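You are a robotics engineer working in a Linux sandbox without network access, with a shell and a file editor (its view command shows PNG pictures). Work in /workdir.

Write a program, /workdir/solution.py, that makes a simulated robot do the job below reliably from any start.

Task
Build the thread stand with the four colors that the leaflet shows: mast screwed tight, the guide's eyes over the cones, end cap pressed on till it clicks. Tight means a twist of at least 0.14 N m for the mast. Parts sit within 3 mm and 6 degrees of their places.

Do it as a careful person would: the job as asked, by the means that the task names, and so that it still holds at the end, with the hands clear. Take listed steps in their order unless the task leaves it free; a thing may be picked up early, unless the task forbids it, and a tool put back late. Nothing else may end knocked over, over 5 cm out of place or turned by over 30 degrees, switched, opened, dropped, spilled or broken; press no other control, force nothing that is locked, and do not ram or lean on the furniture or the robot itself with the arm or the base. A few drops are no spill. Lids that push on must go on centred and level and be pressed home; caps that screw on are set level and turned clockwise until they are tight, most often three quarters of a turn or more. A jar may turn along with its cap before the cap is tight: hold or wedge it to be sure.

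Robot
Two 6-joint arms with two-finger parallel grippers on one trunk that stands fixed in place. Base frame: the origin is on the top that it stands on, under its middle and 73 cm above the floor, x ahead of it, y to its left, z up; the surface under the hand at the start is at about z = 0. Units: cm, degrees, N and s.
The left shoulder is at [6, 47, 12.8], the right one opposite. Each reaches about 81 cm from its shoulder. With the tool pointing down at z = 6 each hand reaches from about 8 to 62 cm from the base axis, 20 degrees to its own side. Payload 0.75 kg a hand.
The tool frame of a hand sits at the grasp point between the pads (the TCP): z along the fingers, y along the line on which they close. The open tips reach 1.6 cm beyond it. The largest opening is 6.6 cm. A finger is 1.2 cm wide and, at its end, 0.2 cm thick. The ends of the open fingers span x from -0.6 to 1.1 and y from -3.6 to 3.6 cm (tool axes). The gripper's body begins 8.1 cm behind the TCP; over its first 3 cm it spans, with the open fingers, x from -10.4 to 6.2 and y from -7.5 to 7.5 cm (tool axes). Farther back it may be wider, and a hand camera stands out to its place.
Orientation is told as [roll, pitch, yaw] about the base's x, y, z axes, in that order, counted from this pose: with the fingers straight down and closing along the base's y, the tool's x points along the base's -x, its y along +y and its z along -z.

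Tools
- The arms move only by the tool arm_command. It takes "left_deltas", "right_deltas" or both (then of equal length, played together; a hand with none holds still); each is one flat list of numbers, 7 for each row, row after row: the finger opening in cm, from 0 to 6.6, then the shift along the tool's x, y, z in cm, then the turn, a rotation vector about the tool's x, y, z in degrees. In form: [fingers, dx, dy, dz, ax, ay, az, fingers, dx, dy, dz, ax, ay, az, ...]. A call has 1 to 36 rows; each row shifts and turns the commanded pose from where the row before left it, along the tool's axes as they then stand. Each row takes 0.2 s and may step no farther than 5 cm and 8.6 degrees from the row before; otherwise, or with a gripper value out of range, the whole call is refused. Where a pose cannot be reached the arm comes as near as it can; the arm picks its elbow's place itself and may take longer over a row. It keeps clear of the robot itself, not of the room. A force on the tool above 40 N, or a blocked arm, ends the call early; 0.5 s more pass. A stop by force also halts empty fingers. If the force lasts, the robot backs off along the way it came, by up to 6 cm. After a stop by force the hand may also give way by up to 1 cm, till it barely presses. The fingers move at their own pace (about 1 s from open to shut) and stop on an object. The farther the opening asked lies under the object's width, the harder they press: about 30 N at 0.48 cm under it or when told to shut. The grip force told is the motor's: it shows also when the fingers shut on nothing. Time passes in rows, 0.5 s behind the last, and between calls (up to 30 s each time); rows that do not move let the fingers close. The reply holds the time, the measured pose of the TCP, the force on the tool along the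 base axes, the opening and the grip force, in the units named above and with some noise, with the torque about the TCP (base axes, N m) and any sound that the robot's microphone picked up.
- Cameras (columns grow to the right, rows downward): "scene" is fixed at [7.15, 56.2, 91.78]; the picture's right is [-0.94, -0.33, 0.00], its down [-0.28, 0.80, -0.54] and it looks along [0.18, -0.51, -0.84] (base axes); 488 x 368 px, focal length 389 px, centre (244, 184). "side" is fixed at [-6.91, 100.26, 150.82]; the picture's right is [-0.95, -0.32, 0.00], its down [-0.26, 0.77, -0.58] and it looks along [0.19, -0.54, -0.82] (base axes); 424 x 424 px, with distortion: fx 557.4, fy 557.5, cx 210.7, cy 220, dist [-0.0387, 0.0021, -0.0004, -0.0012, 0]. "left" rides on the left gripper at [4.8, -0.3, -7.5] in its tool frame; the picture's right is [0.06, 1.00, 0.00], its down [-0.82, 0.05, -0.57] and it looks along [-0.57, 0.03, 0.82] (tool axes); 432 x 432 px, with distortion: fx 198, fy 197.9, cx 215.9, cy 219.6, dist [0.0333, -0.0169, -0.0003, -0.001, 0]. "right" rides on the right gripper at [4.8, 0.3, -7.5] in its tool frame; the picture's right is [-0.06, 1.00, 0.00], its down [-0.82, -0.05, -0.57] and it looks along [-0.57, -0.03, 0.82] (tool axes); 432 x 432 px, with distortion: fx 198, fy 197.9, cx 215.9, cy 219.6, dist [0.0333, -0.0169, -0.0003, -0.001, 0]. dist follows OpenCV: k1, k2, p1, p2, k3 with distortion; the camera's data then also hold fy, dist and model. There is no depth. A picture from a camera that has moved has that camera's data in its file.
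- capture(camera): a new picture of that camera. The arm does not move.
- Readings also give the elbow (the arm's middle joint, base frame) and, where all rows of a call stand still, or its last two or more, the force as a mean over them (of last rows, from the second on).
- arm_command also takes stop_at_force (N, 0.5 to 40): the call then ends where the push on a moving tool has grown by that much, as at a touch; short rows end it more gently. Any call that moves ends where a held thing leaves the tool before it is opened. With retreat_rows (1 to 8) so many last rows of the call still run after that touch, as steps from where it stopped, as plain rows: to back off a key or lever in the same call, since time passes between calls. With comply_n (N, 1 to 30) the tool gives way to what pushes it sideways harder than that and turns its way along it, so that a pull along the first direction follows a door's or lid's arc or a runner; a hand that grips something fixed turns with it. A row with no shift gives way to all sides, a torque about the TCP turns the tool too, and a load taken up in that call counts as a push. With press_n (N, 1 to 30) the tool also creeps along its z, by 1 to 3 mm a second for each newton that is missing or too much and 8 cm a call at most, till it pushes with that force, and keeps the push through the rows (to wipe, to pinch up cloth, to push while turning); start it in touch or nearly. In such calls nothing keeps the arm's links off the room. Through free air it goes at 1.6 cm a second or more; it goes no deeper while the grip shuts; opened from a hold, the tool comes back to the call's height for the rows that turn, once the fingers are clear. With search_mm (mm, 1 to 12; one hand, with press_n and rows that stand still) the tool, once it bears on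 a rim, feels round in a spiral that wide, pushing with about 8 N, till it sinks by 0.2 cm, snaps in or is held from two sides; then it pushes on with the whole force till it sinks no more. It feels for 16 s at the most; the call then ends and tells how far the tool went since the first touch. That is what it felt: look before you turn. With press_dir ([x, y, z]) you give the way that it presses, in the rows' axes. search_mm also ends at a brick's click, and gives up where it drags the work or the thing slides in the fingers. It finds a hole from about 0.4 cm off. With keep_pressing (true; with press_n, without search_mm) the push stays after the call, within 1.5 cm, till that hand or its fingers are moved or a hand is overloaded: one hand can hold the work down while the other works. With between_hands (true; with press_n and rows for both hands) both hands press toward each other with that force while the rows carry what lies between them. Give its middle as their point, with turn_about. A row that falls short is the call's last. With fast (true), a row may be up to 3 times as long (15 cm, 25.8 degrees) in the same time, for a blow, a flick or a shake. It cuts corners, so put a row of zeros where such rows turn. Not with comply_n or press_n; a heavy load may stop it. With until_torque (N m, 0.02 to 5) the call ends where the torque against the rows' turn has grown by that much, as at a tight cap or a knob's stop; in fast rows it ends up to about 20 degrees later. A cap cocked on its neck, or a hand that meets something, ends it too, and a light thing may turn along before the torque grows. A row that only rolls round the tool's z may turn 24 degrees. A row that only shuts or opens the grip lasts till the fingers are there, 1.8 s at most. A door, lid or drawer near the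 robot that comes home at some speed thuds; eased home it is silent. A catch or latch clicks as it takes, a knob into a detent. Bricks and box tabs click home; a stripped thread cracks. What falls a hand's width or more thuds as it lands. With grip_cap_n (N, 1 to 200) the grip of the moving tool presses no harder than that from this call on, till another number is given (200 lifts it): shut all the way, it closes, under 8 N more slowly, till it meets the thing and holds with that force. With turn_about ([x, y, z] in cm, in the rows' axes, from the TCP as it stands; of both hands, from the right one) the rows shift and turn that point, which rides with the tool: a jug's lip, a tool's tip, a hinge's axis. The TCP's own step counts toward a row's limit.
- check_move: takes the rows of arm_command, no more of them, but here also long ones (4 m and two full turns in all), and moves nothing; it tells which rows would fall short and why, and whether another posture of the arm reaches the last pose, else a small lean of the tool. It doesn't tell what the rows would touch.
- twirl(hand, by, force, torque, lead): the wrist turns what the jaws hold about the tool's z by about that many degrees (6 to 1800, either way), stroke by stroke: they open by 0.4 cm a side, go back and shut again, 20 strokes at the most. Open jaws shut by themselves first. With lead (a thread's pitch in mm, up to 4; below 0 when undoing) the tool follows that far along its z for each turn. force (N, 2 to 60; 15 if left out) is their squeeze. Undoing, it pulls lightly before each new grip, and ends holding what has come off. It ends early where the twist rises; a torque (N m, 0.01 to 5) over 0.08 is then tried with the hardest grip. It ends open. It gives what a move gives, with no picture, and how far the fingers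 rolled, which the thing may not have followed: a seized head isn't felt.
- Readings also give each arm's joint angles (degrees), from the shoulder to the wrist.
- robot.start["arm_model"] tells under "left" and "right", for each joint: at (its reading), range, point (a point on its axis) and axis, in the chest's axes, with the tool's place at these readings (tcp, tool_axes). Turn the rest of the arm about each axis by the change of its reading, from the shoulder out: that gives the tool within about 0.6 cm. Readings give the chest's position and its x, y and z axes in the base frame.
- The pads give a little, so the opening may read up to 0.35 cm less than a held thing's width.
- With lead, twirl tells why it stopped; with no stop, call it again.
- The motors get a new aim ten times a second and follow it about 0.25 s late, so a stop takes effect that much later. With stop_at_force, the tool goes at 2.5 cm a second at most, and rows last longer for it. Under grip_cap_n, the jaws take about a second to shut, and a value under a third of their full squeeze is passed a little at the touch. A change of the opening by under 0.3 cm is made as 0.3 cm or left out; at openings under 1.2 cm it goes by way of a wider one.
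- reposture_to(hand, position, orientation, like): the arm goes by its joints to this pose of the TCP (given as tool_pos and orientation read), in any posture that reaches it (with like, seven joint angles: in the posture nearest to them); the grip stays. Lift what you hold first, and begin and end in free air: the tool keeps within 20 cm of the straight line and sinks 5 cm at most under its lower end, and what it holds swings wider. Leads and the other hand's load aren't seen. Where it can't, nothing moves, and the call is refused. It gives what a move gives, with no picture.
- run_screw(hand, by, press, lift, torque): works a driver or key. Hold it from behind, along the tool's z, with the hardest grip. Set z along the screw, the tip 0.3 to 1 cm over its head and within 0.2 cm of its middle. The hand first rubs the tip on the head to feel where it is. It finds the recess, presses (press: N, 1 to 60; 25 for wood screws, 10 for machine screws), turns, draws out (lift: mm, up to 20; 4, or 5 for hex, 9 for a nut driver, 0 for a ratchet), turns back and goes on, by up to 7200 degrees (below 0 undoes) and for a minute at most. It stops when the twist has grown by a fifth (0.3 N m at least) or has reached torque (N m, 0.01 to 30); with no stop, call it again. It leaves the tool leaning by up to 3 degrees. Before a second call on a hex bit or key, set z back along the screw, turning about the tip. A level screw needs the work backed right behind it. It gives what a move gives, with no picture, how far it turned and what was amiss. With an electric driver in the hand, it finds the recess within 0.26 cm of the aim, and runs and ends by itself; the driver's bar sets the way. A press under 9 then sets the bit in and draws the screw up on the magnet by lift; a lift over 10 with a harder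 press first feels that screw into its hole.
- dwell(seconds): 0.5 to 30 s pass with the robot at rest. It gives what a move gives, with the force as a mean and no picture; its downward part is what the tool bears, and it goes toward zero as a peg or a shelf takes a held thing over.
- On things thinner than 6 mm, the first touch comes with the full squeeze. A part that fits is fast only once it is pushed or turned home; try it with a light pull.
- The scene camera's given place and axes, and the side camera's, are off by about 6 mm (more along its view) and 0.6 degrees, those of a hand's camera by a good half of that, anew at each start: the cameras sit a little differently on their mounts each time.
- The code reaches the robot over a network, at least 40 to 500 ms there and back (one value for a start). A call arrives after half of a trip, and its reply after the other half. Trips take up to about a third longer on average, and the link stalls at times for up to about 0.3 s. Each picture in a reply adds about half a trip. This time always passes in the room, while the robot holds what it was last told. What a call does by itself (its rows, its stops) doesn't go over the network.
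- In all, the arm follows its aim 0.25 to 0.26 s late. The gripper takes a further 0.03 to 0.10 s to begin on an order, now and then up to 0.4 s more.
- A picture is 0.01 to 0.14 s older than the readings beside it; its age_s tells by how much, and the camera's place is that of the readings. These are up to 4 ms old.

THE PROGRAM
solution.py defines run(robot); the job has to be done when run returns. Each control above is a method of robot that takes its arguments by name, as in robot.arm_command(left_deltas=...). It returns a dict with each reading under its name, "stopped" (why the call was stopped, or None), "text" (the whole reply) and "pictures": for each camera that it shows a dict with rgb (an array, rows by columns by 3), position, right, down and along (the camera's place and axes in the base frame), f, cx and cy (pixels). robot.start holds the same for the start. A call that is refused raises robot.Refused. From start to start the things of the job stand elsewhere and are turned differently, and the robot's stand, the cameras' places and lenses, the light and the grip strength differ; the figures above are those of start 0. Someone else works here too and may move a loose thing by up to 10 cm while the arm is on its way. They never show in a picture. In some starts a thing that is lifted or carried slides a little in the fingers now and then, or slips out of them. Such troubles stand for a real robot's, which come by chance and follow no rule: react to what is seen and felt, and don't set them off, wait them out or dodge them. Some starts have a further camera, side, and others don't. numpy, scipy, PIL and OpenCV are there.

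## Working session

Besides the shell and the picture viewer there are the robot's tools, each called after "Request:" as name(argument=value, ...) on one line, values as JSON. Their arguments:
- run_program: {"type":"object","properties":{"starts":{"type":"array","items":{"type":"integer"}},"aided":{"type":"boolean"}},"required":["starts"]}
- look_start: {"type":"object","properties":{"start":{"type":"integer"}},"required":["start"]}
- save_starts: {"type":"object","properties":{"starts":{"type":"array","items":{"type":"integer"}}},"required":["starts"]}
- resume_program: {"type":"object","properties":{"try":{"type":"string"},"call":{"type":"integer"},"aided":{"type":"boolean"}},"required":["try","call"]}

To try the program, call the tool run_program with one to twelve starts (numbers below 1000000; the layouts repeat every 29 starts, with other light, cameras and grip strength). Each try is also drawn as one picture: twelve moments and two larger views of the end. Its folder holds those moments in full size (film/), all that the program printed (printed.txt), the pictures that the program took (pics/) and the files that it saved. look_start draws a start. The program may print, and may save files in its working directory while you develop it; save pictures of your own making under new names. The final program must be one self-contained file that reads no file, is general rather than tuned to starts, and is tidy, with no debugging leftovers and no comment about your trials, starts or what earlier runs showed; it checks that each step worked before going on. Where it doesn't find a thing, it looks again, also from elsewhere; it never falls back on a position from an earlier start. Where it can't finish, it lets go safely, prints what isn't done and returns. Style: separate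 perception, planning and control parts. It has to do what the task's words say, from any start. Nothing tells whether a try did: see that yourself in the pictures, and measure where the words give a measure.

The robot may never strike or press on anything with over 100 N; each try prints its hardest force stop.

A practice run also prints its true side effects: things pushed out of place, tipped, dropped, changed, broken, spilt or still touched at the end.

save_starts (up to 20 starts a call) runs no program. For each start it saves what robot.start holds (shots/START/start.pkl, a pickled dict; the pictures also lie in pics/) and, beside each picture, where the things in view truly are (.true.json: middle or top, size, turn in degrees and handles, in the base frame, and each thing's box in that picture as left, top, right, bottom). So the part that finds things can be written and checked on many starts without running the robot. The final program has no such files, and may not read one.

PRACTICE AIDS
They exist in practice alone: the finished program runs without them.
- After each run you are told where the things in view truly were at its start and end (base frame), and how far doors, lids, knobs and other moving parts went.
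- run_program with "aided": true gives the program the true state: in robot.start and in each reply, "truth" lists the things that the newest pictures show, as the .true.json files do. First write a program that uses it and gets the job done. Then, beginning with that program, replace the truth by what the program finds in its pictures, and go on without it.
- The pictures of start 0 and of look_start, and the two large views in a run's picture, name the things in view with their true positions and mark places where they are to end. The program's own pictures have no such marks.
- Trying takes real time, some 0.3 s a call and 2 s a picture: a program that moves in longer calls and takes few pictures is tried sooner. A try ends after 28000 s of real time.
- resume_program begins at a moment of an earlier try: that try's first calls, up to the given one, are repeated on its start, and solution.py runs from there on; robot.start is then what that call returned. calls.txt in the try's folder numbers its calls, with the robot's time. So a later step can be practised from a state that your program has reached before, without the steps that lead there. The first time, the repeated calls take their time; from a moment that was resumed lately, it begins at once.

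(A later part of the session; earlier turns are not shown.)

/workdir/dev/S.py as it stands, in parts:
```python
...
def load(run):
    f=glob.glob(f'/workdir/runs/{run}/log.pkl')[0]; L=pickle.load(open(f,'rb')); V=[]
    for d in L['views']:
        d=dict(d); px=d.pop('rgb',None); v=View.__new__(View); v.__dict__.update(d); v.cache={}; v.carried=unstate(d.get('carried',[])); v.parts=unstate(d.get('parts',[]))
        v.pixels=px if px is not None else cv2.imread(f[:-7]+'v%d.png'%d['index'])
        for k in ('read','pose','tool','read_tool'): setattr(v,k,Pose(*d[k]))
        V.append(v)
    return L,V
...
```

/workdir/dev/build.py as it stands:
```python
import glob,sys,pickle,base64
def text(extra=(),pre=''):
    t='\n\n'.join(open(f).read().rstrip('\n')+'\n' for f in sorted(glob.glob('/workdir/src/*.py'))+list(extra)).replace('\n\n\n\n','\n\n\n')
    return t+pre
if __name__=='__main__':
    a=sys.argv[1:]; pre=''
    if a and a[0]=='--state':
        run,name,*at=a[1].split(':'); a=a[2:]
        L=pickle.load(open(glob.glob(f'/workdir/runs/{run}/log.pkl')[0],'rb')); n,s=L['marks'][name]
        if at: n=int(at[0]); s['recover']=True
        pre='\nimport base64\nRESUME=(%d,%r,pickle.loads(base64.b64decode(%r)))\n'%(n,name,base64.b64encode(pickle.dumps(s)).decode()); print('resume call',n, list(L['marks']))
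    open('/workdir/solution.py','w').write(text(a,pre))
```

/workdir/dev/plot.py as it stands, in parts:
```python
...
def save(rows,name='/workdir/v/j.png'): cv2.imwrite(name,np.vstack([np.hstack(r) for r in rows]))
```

View /workdir/v/m1.png

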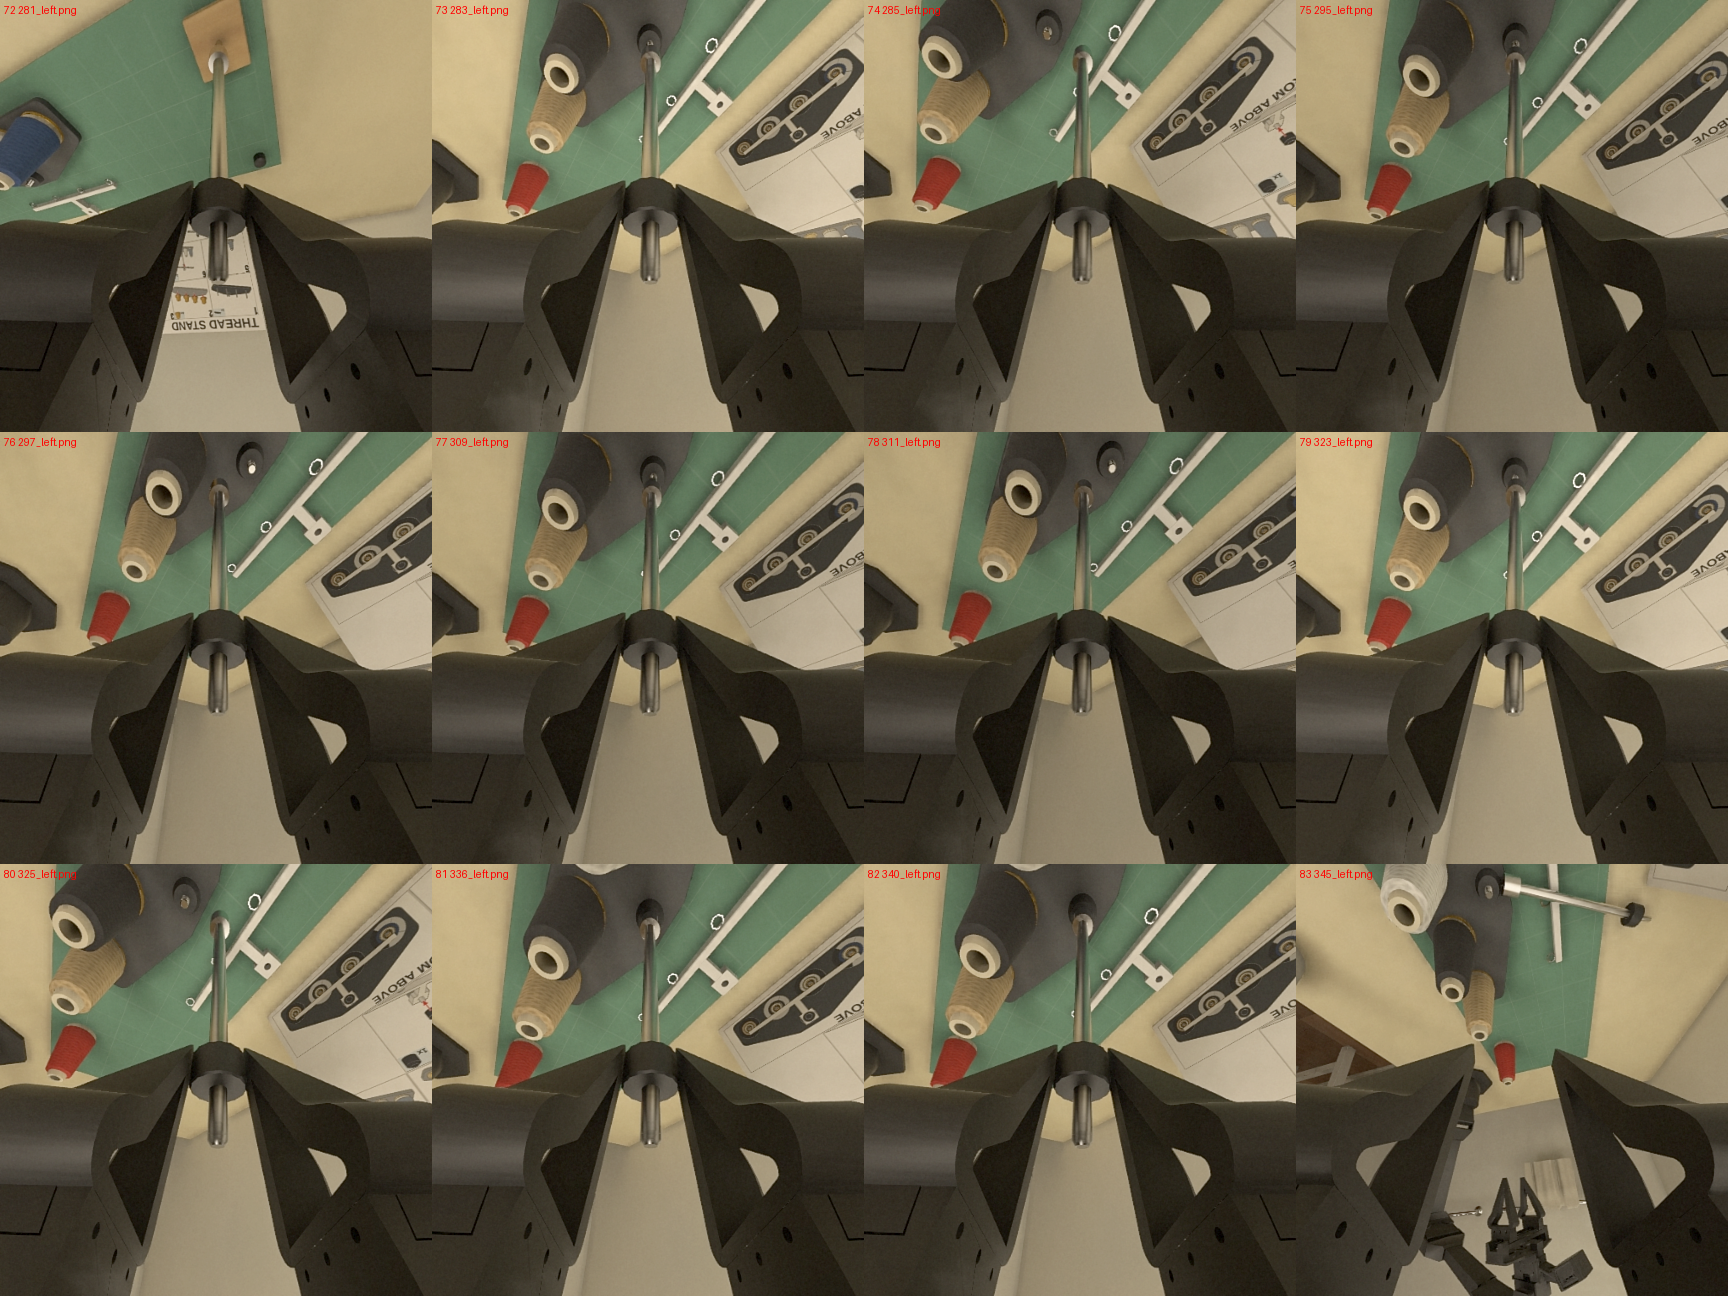

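View /workdir/v/m2.png

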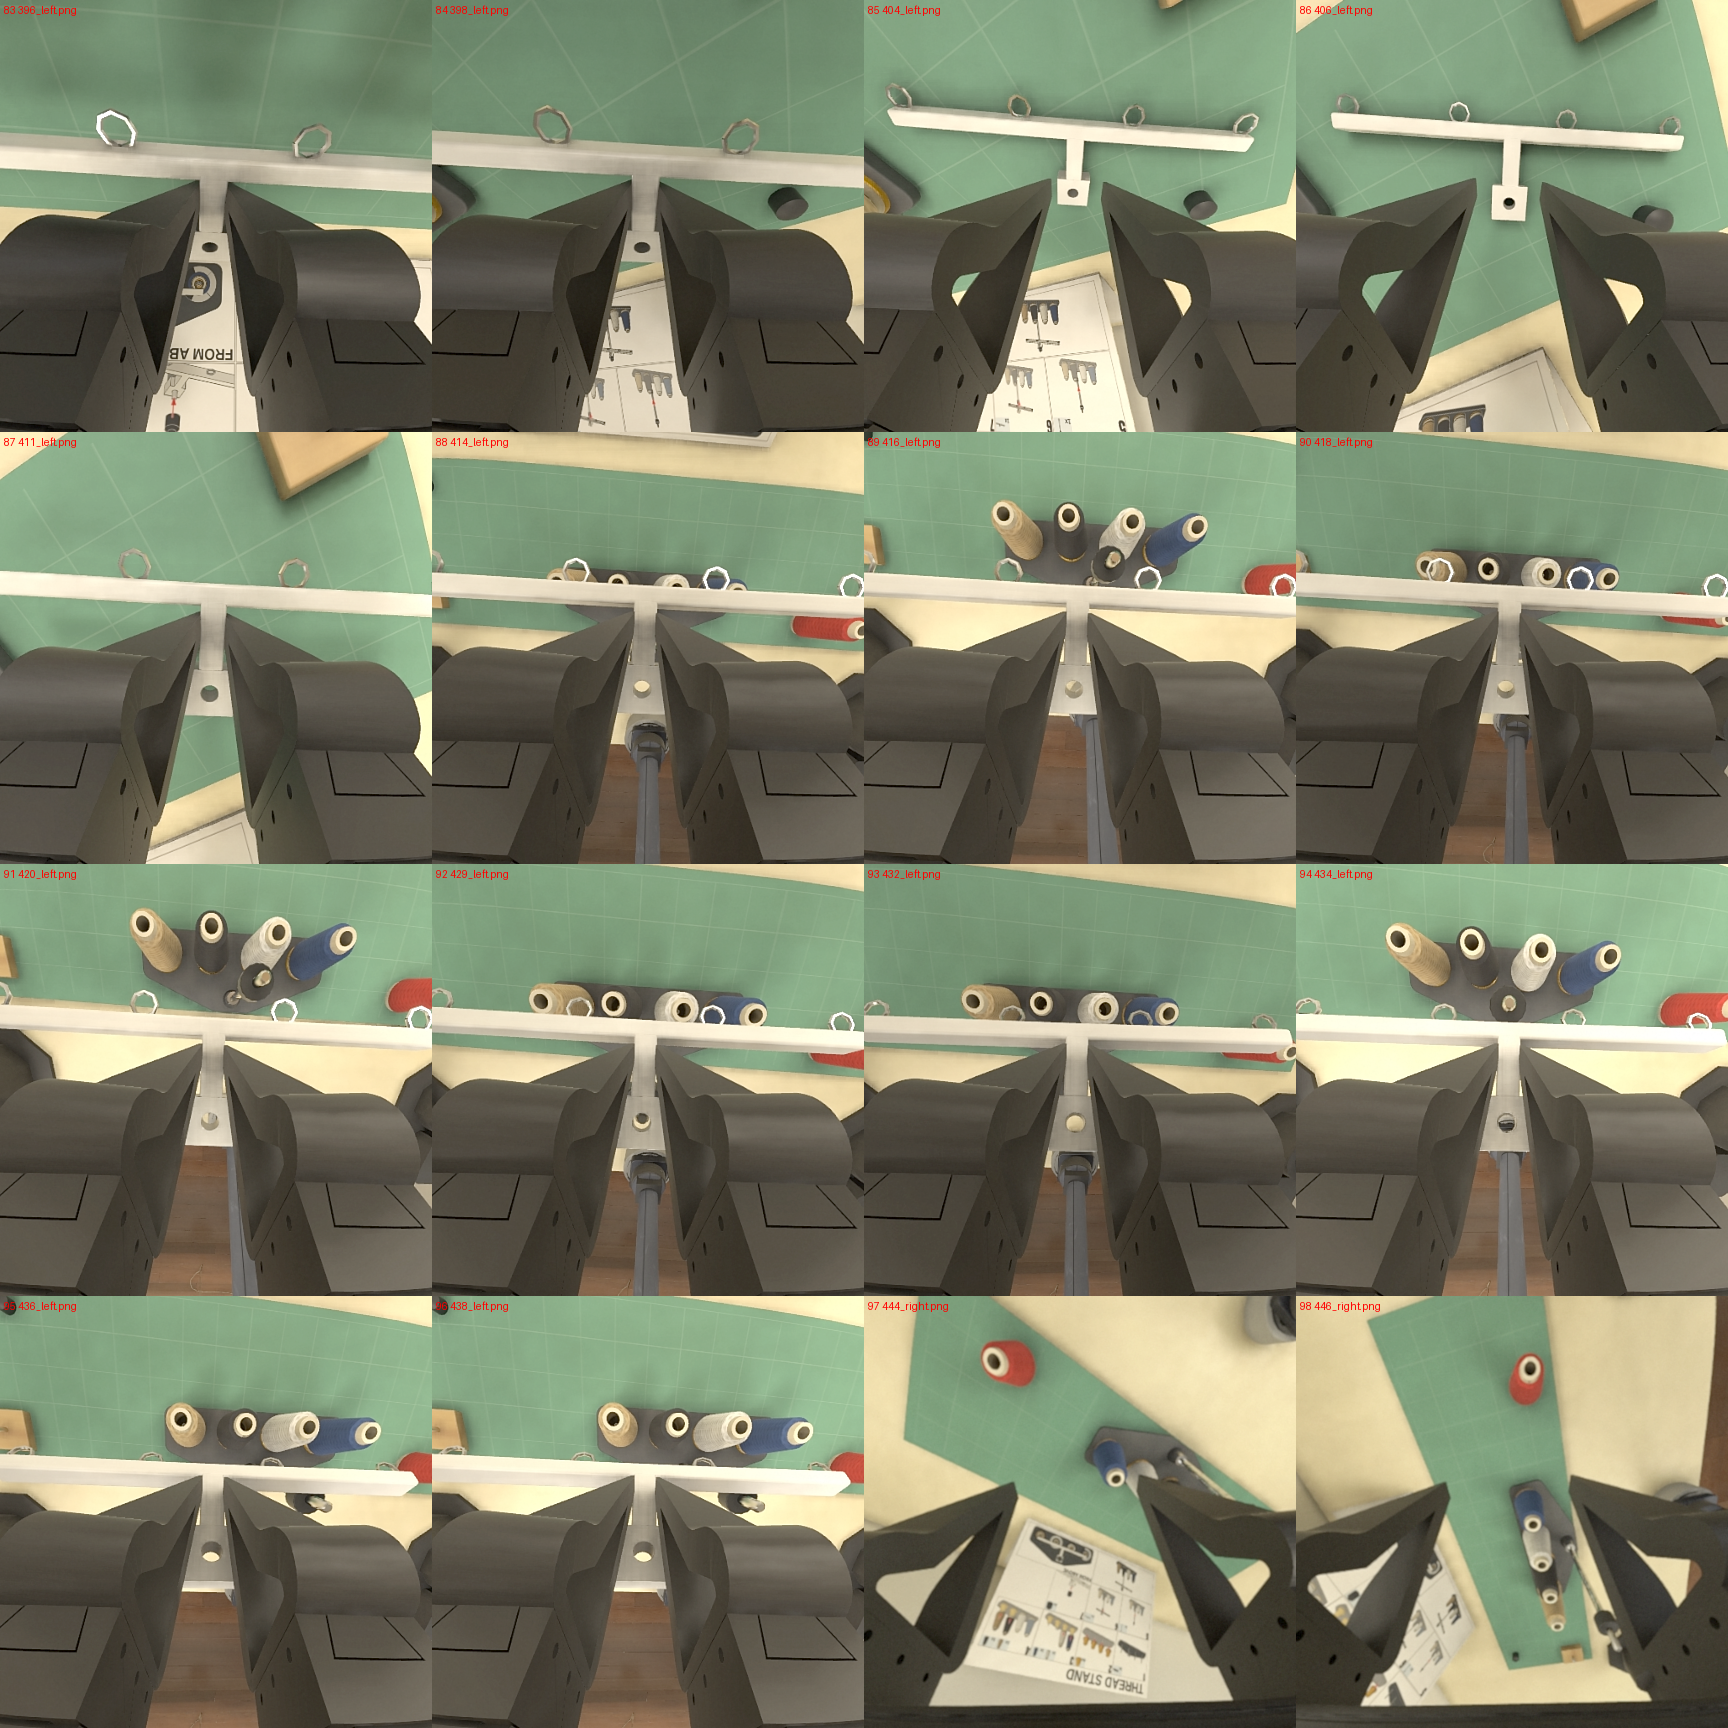

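```bash
cd /workdir && python3 dev/build.py dev/rec.py
```

```text
(no output)
```

Request:
run_program(starts=[170,179])

```text
start 170: the program ran to its end; ended at 879 s after 555 calls; force stops 0; side effects: none; picture: runs/059_start170/film.png
truly, at the start (base frame, cm): cone stand base middle [29.8, -3.0, 4.8], turned -90.0 degrees; cone holder middle [26.0, 19.0, 3.0], turned -90.0 degrees; cone holder middle [26.0, 27.8, 3.0], turned -90.0 degrees; cone holder middle [34.8, 19.0, 3.0], turned -90.0 degrees; cone holder middle [46.1, 32.1, 3.0], turned -156.0 degrees; blue thread cone middle [45.1, -26.0, 6.1], turned 19.0 degrees; white thread cone middle [26.0, -24.5, 6.1], turned -90.0 degrees; black thread cone middle [34.6, -44.2, 6.1], turned 62.0 degrees; beige thread cone middle [35.0, -24.5, 6.1], turned -90.0 degrees; thread guide middle [43.2, -3.0, 1.6], turned -90.0 degrees; mast middle [27.0, 36.8, 13.8], turned -90.0 degrees; end cap middle [44.9, 38.3, 1.9], turned 91.0 degrees; red thread cone middle [26.0, -33.5, 6.1], turned -90.0 degrees; green work board middle [34.5, -3.0, 0.5], turned -90.0 degrees; leaflet middle [62.4, 11.6, 13.3], turned -89.0 degrees; peg block middle [27.0, 36.8, 2.5], turned -90.0 degrees
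truly, at the end (base frame, cm): cone stand base middle [29.8, -3.0, 4.8], turned -90.0 degrees; cone holder middle [27.3, 0.8, 4.6], turned -111.0 degrees; cone holder middle [27.3, -14.2, 4.6], turned 106.0 degrees; cone holder middle [27.3, 8.2, 4.6], turned -110.0 degrees; cone holder middle [27.3, -6.8, 4.6], turned -173.0 degrees; blue thread cone middle [27.3, 8.1, 8.1], turned 13.0 degrees; white thread cone middle [27.3, 0.8, 8.1], turned -76.0 degrees; black thread cone middle [27.1, -6.7, 8.1], turned 116.0 degrees; beige thread cone middle [27.2, -14.1, 8.1], turned -74.0 degrees; thread guide middle [30.7, -2.9, 24.4], turned -91.0 degrees; mast middle [33.5, -3.0, 15.0], turned -123.0 degrees; end cap middle [33.5, -3.0, 26.1], turned 92.0 degrees; red thread cone middle [26.0, -33.5, 6.1], turned -90.0 degrees; peg block middle [27.0, 36.8, 2.5], turned -90.0 degrees
The leaflet shows: blue, white, black, beige
The thread stand is built.

start 179: the program ran to its end; ended at 727 s after 514 calls; force stops 0; side effects: none; picture: runs/059_start179/film.png
truly, at the start (base frame, cm): cone stand base middle [27.3, 2.3, 4.8], turned 92.0 degrees; cone holder middle [36.2, 44.4, 3.0], turned 6.0 degrees; cone holder middle [26.0, 32.8, 3.0], turned -90.0 degrees; cone holder middle [34.8, 24.0, 3.0], turned -90.0 degrees; cone holder middle [44.2, 26.0, 3.0], turned -127.0 degrees; blue thread cone middle [43.2, -24.9, 6.1], turned 41.0 degrees; white thread cone middle [26.0, -19.5, 6.1], turned -90.0 degrees; black thread cone middle [37.8, -38.8, 6.1], turned 123.0 degrees; beige thread cone middle [35.0, -19.5, 6.1], turned -90.0 degrees; thread guide middle [43.2, 2.0, 1.6], turned -90.0 degrees; mast middle [27.0, 41.8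, 13.8], turned -90.0 degrees; end cap middle [43.9, 39.5, 1.9], turned -49.0 degrees; red thread cone middle [26.0, -28.5, 6.1], turned -90.0 degrees; green work board middle [34.5, 2.0, 0.5], turned -90.0 degrees; leaflet middle [62.6, 5.2, 13.3], turned -89.0 degrees; peg block middle [27.0, 41.8, 2.5], turned -90.0 degrees
truly, at the end (base frame, cm): cone stand base middle [27.3, 2.3, 4.8], turned 92.0 degrees; cone holder middle [29.4, 13.7, 4.6], turned 67.0 degrees; cone holder middle [29.7, 6.1, 4.6], turned 168.0 degrees; cone holder middle [29.9, -1.3, 4.6], turned -120.0 degrees; cone holder middle [30.2, -8.9, 4.6], turned -155.0 degrees; blue thread cone middle [30.3, -9.0, 8.1], turned 93.0 degrees; white thread cone middle [29.9, -1.1, 8.1], turned -80.0 degrees; black thread cone middle [29.8, 6.2, 8.1], turned -150.0 degrees; beige thread cone middle [29.5, 13.5, 8.1], turned -8.0 degrees; thread guide middle [26.4, 2.2, 24.4], turned 91.0 degrees; mast middle [23.6, 2.2, 15.0], turned -177.0 degrees; end cap middle [23.6, 2.2, 26.1], turned -128.0 degrees; red thread cone middle [26.0, -28.5, 6.1], turned -90.0 degrees; peg block middle [27.0, 41.8, 2.5], turned -90.0 degrees
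The leaflet shows: blue, white, black, beige
The thread stand is built.
```

```bash
cd /workdir; awk '/^STEP 8/,/^SCREW/' runs/059_start170/note.txt | grep -v -E "^  #" | cut -c1-260; echo ======; awk '/^STEP 9/,/^STEP 10/' runs/059_start179/note.txt | grep -v -E "^  #" | cut -c1-260
```

```text
STEP 8 mast MB 267
PICK mast left lean 22 p[26.53 36.99  2.54] t0.2/-19 y90.2 q [ 29. -39. 128.  -4.  70.  11.]
 travelled right [-0.22  0.14  0.31]
 travelled left [-0.08  0.09  0.22]
 refit mast v70 1 p[26.47 36.99  2.53] t0.3/37 y90.2 moved [-0.06  0.   -0.01] 0.89/149 
 settled 0 [-0.05 -0.08  0.13]
 load v71 slid [-0.06 -0.14 -0.  ] turned [-0.59  0.19  0.22] 0.95/75 WIDE  g2.48
INSERT left q [62. 30. 47. -2. 82.  8.]
 travelled left [-0.2  -0.28 -0.33]
 blind v72 g2.48
 load v73 slid [-0.05  0.02  0.01] turned [-0.18 -0.04  0.07] 0.87/69 WIDE  g2.48
 refit base v73 1 p[29.61 -2.72  0.91] t0.0/-97 y-89.6 moved [ 0.12  0.05 -0.  ] 0.98/56 
FEEL False off [ 0.01 -0.03] h [ 1.13  0.75  0.47  0.35  0.02 -0.02  0.01] side [0.04 0.06 0.12 0.06 0.03 0.12 0.18] Fz 1.0
 blind v74 g2.48
 load v75 slid [-0.    0.01 -0.  ] turned [ 0.16 -0.09 -0.06] 0.92/71 WIDE  g2.48
 refit base v75 1 p[29.57 -2.8   0.91] t0.0/106 y-89.8 moved [-0.03 -0.09  0.01] 0.98/94 
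AIMED [0.   0.04 0.  ]
FEEL True off [-0.06  0.1 ] h [ 0.71  0.64  0.02  0.06  0.07 -0.04 -0.19 -0.16 -0.59] side [0.12 0.06 0.13 0.02 0.08 0.26 0.11 0.2  0.07] Fz -0.6
 blind v76 g2.48
 blind v77 g2.48
LOWER True [ 0.03  0.04 -0.01] F [  5.6 -10.3   5.4]
THREAD [  0.3    0.17 -49.93] [ 0.15 -0.02 -0.04] [0.32 0.03 0.02]
 refit mast v78 1 p[33.26 -2.62  4.24] t0.2/4 y55.4 moved [-0.06  0.17 -0.01] 0.93/165 
 refit base v78 1 p[29.58 -2.71  0.91] t0.0/33 y-89.7 moved [0.01 0.09 0.  ] 0.97/38 
SEATED mast p[-0.07 -0.07 -0.01] t0.2/94 y145.1
SCREW
======
STEP 9 thread guide MB 267
PICK thread guide left lean 10 p[46.34  2.25  0.91] t0.0/22 y-89.7 q [53. 49. 51. -8. 74. 55.]
 travelled left [ 0.09 -0.34 -0.03]
 refit thread guide v95 1 p[46.36  2.23  0.88] t0.0/172 y-89.6 moved [ 0.02 -0.02 -0.04] 0.97/345 
 settled 1 [-0.04  0.07 -0.02]
 load v96 slid [ 0.01 -0.02  0.04] turned [ 0.05 -1.35 -0.03] 0.97/223   g1.09
PUTDOWN left p[34.98 31.7   2.85] t171.2/-32 y150.4
 travelled left [ 0.16 -0.24  0.59]
 load v97 slid [-0.02 -0.02  0.02] turned [-0.    0.07 -0.04] 0.99/228   g1.09
 refit thread guide v98 1 p[37.91 30.13  0.85] t0.0/154 y-119.4 moved [-0.02  0.07 -0.05] 0.97/345 
PICK thread guide left lean 20 p[37.91 30.13  0.85] t0.0/154 y-119.4 q [ 28.  20. 106.  -1.  75.  -1.]
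 travelled left [-0.06 -0.02 -0.23]
 refit thread guide v99 1 p[37.86 30.15  0.85] t0.0/-34 y-119.3 moved [-0.05  0.02 -0.  ] 0.94/355 
 settled 1 [-0.13  0.01 -0.01]
 load v100 slid [ 0.04 -0.04 -0.  ] turned [-0.41 -0.69 -0.22] 0.96/257   g1.09
INSERT left q [  74.   24.   54.  -21.   96. -108.]
 travelled left [-0.29 -0.12 -0.12]
 load v101 slid [-0.08  0.04 -0.07] turned [ 0.45 -0.48  0.08] 0.93/241   g1.09
 load v102 slid [-0.01  0.02 -0.03] turned [ 0.03  1.61 -0.05] 0.94/245   g1.09
 refit base v102 1 p[27.57  2.48  0.89] t0.0/-107 y92.1 moved [0.03 0.01 0.  ] 0.91/32 
 refit mast v102 1 p[23.91  2.34  3.65] t0.6/-123 y92.1 moved [ 0.02  0.13 -0.21] 0.92/117 
FEEL True off [-0.04 -0.03] h [ 0.78  0.39  0.14  0.14 -0.09 -0.18 -0.58] side [0.38 0.18 0.04 0.04 0.04 0.05 0.04] Fz -4.3
 load v103 slid [-0.02 -0.    0.09] turned [ 0.35 -1.25  0.04] 1.00/259   g1.08
 load v104 slid [ 0.01  0.04 -0.  ] turned [ 0.09 -0.07  0.06] 0.99/240   g1.08
LOWER True [-0.03  0.07  0.01] F [  3.4 -12.6   4.6]
 refit thread guide v105 1 p[23.78  2.12 23.57] t3.4/-2 y91.7 moved [-0.03 -0.05 -0.03] 0.97/320 
 refit base v105 1 p[27.57  2.39  0.89] t0.0/112 y92.1 moved [-0.   -0.08 -0.  ] 0.98/40 
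SEATED thread guide p[-0.13  0.05 -0.07] t3.4/-94 y-0.4
STEP 10 end cap MB 267
```

```bash
cd /workdir && for f in runs/04[3-9]*/note.txt runs/05*/note.txt; do awk -v f=$f '/^STEP 8/,/^SCREW/{ if ($1=="LOWER") print f, $0}' $f; done | sed 's/runs.//;s/.note.txt//' | cut -c1-110 | awk '{print}' | head -120
```

```text
043_start127 LOWER True [ 0.19 -0.57  0.04] F [  4.7 -10.7   5.7]
043_start131 LOWER True [0.28 0.03 0.  ] F [  4.8 -13.1   5.6]
043_start133 LOWER True [-0.06  0.21  0.03] F [  2.5 -10.7   5.1]
043_start134 LOWER True [ 0.18  0.23 -0.02] F [ 6.2 -9.9  6.5]
043_start135 LOWER True [-0.06 -0.41 -0.01] F [  3.9 -11.1   6.6]
043_start137 LOWER True [-0.67  0.24 -0.06] F [ 5.4 -8.9  5.6]
043_start139 LOWER True [0.54 0.37 0.1 ] F [ 3.8 -7.   2.3]
043_start140 LOWER True [-0.49  0.24 -0.07] F [ 5.  -8.6  4.1]
043_start141 LOWER True [ 0.35  0.76 -0.01] F [  6.2 -10.6   5. ]
043_start142 LOWER True [-0.27 -0.09 -0.02] F [ 1.8 -7.3  5.2]
043_start143 LOWER True [-0.21  0.06 -0.03] F [  7.2 -13.    6.3]
043_start144 LOWER True [ 0.11 -0.   -0.07] F [  6.4 -12.1   6.9]
048_start145 LOWER True [-0.03  0.41  0.01] F [  2.1 -10.5   5.3]
048_start146 LOWER True [0.13 0.43 0.13] F [  4.4 -13.4   6. ]
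048_start147 LOWER True [ 0.25  0.33 -0.05] F [ 4.  -8.5  3.3]
048_start148 LOWER True [-0.33 -0.46  0.  ] F [  7.  -14.4   4.8]
048_start149 LOWER True [ 0.21  0.38 -0.04] F [  5.6 -12.3   8.2]
048_start150 LOWER True [-0.01  0.42 -0.02] F [  4.6 -11.7   3.9]
048_start151 LOWER True [ 0.01 -0.14 -0.03] F [  5.1 -10.7   7.9]
048_start152 LOWER True [0.75 0.08 0.05] F [  3.5 -11.7   5.6]
048_start153 LOWER True [ 0.51 -0.03 -0.03] F [ 4.6 -7.4  4.9]
048_start154 LOWER True [ 0.11  0.12 -0.07] F [ 5.3 -8.3  7.3]
048_start155 LOWER True [ 0.29 -0.29  0.04] F [  2.9 -11.6   4.9]
048_start156 LOWER True [-0.07  0.09  0.02] F [  4.8 -10.9   9.1]
050_start157 LOWER True [-0.65  0.12 -0.09] F [  8.4 -12.7   4.4]
050_start158 LOWER True [0.78 0.03 0.08] F [ 2.8 -9.   3.4]
050_start160 LOWER True [-0.2   0.49 -0.08] F [  3.2 -10.    4.1]
050_start161 LOWER True [-0.4   0.18 -0.06] F [  5.6 -12.5   5.6]
050_start163 LOWER True [ 0.11 -0.01 -0.09] F [ 3.9 -4.9  0.4]
050_start164 LOWER True [ 0.28  0.03 -0.04] F [  2.2 -10.2   6.3]
050_start165 LOWER True [ 0.07 -0.02 -0.05] F [  9.3 -13.7   5.4]
050_start166 LOWER True [ 0.01  0.13 -0.09] F [  7.3 -12.5   7.1]
050_start168 LOWER True [-0.36  0.29  0.05] F [ 2.3 -5.5  5.3]
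050_start169 LOWER True [-0.17  0.03 -0.05] F [  6.2 -10.3   4.8]
053_start1 LOWER True [0.18 0.66 0.08] F [  3.8 -11.6   7.7]
053_start11 LOWER True [0.55 0.2  0.05] F [  5.  -12.8   7.2]
053_start12 LOWER True [-0.21  0.13 -0.02] F [ 6.  -9.2  6.3]
053_start18 LOWER True [ 0.14 -0.04 -0.1 ] F [ 5.5 -9.   4.5]
053_start21 LOWER True [ 0.12 -0.01 -0.11] F [ 5.3 -9.3  3.5]
053_start23 LOWER True [ 0.2  -0.39  0.13] F [ 3.9 -8.1  1.7]
053_start25 LOWER True [-0.29  0.03  0.01] F [  6.  -11.3   5.5]
053_start4 LOWER True [-0.7   0.11 -0.03] F [  8.3 -14.7   5.4]
053_start5 LOWER True [ 0.08  0.54 -0.07] F [  6.5 -15.1   5.8]
053_start9 LOWER True [-0.12 -0.4  -0.06] F [ 4.8 -8.9  6.8]
059_start170 LOWER True [ 0.03  0.04 -0.01] F [  5.6 -10.3   5.4]
059_start179 LOWER True [-0.45 -0.14 -0.04] F [  5.2 -10.5   6.7]
```

```bash
cd /workdir && python3 - <<'EOF'
import glob,json,numpy as np
from PIL import Image,ImageDraw
np.set_printoptions(suppress=True,precision=3,linewidth=200)
W=Image.new('RGB',(400*4,400*2))
for row,(run,a,b,show) in enumerate((('058_start170',71,83,(79,80,81,82)),('059_start170',71,79,(75,76,77,78)))):
    fs=sorted(f for f in glob.glob(f'runs/{run}/pics/*.png') if not f.split('/')[-1].startswith('000'))
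    for i in range(a,b+1):
        j=json.load(open(fs[i-1][:-3]+'json'))
        if i==a: print(list(j))
        print(run,i,fs[i-1][-12:],np.array(j['position']),np.array(j['along']),np.array(j['right']))
    for k,i in enumerate(show):
        m=Image.open(fs[i-1]).convert('RGB').point(lambda v:int(255*(v/255)**.6)).crop((168,10,268,110)).resize((400,400),Image.BICUBIC); ImageDraw.Draw(m).text((4,4),f'{run} {i}',fill='red'); W.paste(m,(400*k,400*row))
W.save('v/m.png')
EOF
awk '/^STEP 8/,/^SCREW/' runs/059_start170/note.txt | tail -32 | cut -c1-200
```

```text
['position', 'right', 'down', 'along', 'f', 'cx', 'cy', 'fy', 'dist', 'model', 'age_s']
058_start170 71 275_left.png [17.59 39.91 33.2 ] [ 0.784 -0.303 -0.541] [ 0.309  0.947 -0.082]
058_start170 72 281_left.png [19.78 38.91 31.22] [ 0.776 -0.297 -0.557] [ 0.309  0.948 -0.077]
058_start170 73 283_left.png [29.26  3.05 33.01] [ 0.454 -0.695 -0.558] [ 0.809  0.584 -0.069]
058_start170 74 285_left.png [32.83  4.34 33.04] [ 0.457 -0.699 -0.55 ] [ 0.81   0.582 -0.067]
058_start170 75 295_left.png [29.35  3.06 31.67] [ 0.456 -0.699 -0.55 ] [ 0.803  0.591 -0.085]
058_start170 76 297_left.png [27.41  0.43 31.77] [ 0.45  -0.702 -0.553] [ 0.807  0.584 -0.084]
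058_start170 77 309_left.png [29.24  3.08 31.69] [ 0.453 -0.702 -0.55 ] [ 0.806  0.586 -0.085]
058_start170 78 311_left.png [27.51  0.64 31.73] [ 0.455 -0.701 -0.549] [ 0.807  0.585 -0.078]
058_start170 79 323_left.png [29.41  2.96 31.8 ] [ 0.452 -0.694 -0.56 ] [ 0.805  0.588 -0.079]
058_start170 80 325_left.png [32.89  4.33 31.72] [ 0.453 -0.697 -0.556] [ 0.804  0.589 -0.083]
058_start170 81 336_left.png [29.28  2.98 29.33] [ 0.459 -0.687 -0.563] [ 0.8    0.596 -0.075]
058_start170 82 340_left.png [29.29  3.18 29.22] [ 0.457 -0.703 -0.545] [ 0.806  0.587 -0.081]
058_start170 83 345_left.png [35.63  6.52 34.46] [-0.191 -0.884 -0.427] [ 0.97  -0.238  0.058]
['position', 'right', 'down', 'along', 'f', 'cx', 'cy', 'fy', 'dist', 'model', 'age_s']
059_start170 71 276_left.png [17.3  39.21 33.18] [ 0.8   -0.249 -0.545] [ 0.242  0.966 -0.087]
059_start170 72 281_left.png [19.47 38.21 31.39] [ 0.791 -0.244 -0.56 ] [ 0.237  0.968 -0.086]
059_start170 73 283_left.png [28.71  2.54 33.2 ] [ 0.497 -0.666 -0.556] [ 0.762  0.642 -0.087]
059_start170 74 285_left.png [32.51  4.45 33.06] [ 0.5   -0.667 -0.553] [ 0.762  0.642 -0.086]
059_start170 75 295_left.png [28.95  2.84 31.94] [ 0.504 -0.667 -0.549] [ 0.754  0.649 -0.097]
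059_start170 76 297_left.png [26.87  0.14 31.93] [ 0.5   -0.667 -0.552] [ 0.759  0.645 -0.09 ]
059_start170 77 307_left.png [29.05  2.75 29.77] [ 0.503 -0.666 -0.551] [ 0.754  0.65  -0.098]
059_start170 78 312_left.png [28.89  2.83 29.44] [ 0.505 -0.667 -0.548] [ 0.753  0.65  -0.096]
059_start170 79 317_left.png [35.25  6.83 34.4 ] [-0.134 -0.895 -0.425] [ 0.987 -0.158  0.02 ]
FEEL False off [ 0.01 -0.03] h [ 1.13  0.75  0.47  0.35  0.02 -0.02  0.01] side [0.04 0.06 0.12 0.06 0.03 0.12 0.18] Fz 1.0
  #258 366.2s  l n4 [33.32, -2.88, 26.76] [-4.6, -21.6, -50.7] F[-7.1, 10.8, -7.6] T[-0.22, -0.05, -0.03] g2.48/29 
 blind v74 g2.48
  #260 368.1s  l n4 [31.2, -5.58, 26.72] [-4.2, -21.4, -51.3] F[-3.4, 8.0, -5.5] T[-0.22, -0.03, -0.04] g2.48/29 
 load v75 slid [-0.    0.01 -0.  ] turned [ 0.16 -0.09 -0.06] 0.92/71 WIDE  g2.48
 refit base v75 1 p[29.57 -2.8   0.91] t0.0/106 y-89.8 moved [-0.03 -0.09  0.01] 0.98/94 
AIMED [0.   0.04 0.  ]
  #262 371.8s  l n7 [33.3, -2.59, 25.88] [-4.8, -22.2, -50.6] F[-2.4, 2.4, -1.1] T[-0.06, 0.07, -0.01] g2.48/29 
  #263 372.7s  l n1 [33.28, -2.69, 25.81] [-4.9, -22.3, -50.6] F[0.2, -1.1, 2.9] T[0.22, 0.09, -0.01] g2.48/29 
  #264 373.6s  l n1 [33.33, -2.76, 25.19] [-4.8, -21.5, -50.6] F[-6.3, 10.9, -6.6] T[-0.19, -0.03, -0.01] g2.48/30 
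  #265 374.5s  l n1 [33.35, -2.81, 25.23] [-4.8, -21.7, -50.6] F[2.8, -3.8, 3.3] T[0.22, 0.03, 0.01] g2.48/29 
  #266 375.5s  l n1 [33.38, -2.86, 25.24] [-4.8, -21.8, -50.6] F[-0.7, 0.6, 0.6] T[0.24, 0.14, 0.0] g2.48/29 
  #267 376.5s  l n1 [33.25, -2.77, 25.13] [-5.0, -21.3, -50.6] F[-3.5, 4.9, -3.4] T[-0.19, -0.12, 0.01] g2.48/29 
  #268 377.4s  l n1 [33.33, -2.83, 24.98] [-4.7, -21.4, -50.7] F[-2.5, 3.2, -1.1] T[0.14, 0.26, -0.04] g2.48/29 
  #269 378.4s  l n1 [33.44, -2.96, 25.01] [-4.7, -21.8, -50.7] F[0.4, -1.1, 3.0] T[0.23, 0.24, -0.02] g2.48/29 
  #270 379.3s  l n1 [33.39, -2.97, 24.58] [-4.6, -21.5, -50.7] F[-0.7, 3.4, -0.6] T[-0.31, -0.1, -0.01] g2.48/28 
FEEL True off [-0.06  0.1 ] h [ 0.71  0.64  0.02  0.06  0.07 -0.04 -0.19 -0.16 -0.59] side [0.12 0.06 0.13 0.02 0.08 0.26 0.11 0.2  0.07] Fz -0.6
 blind v76 g2.48
  #272 381.0s  l n3 [33.25, -2.9, 24.29] [-4.5, -21.4, -50.7] F[4.8, -9.0, 5.7] T[0.21, 0.25, -0.09] g2.48/29 
  #273 382.1s  l n2 [33.25, -2.88, 24.29] [-4.5, -21.7, -50.6] F[6.6, -10.6, 5.8] T[0.36, 0.13, 0.02] g2.48/29 
  #274 383.2s  l n2 [33.25, -2.88, 24.29] [-4.5, -21.7, -50.6] F[5.6, -10.3, 5.4] T[0.28, 0.14, 0.01] g2.48/29 
 blind v77 g2.48
LOWER True [ 0.03  0.04 -0.01] F [  5.6 -10.3   5.4]
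  #276 389.6s {'until_torque': 0.1} l n12 [33.45, -2.88, 24.52] [-2.7, -23.5, -101.3] F[1.9, -0.5, 9.4] T[0.32, 0.03, 0.02] g2.48/30 
THREAD [  0.3    0.17 -49.93] [ 0.15 -0.02 -0.04] [0.32 0.03 0.02]
  #277 390.8s  l n2 [33.43, -2.86, 24.52] [-2.6, -23.3, -101.5] F[-9.1, 11.9, -14.0] T[-0.36, -0.02, -0.01] g2.48/29 
  #278 392.3s  l n2 [33.43, -2.83, 25.44] [-1.8, -24.0, -102.0] F[-8.2, 9.5, -5.8] T[-0.13, -0.16, 0.13] g3.98/0 
  #279 394.2s  l n6 [34.17, -0.92, 30.3] [3.3, -29.6, -103.6] F[5.4, -6.6, 2.6] T[0.0, -0.07, 0.03] g3.98/0 
 refit mast v78 1 p[33.26 -2.62  4.24] t0.2/4 y55.4 moved [-0.06  0.17 -0.01] 0.93/165 
 refit base v78 1 p[29.58 -2.71  0.91] t0.0/33 y-89.7 moved [0.01 0.09 0.  ] 0.97/38 
SEATED mast p[-0.07 -0.07 -0.01] t0.2/94 y145.1
SCREW
```

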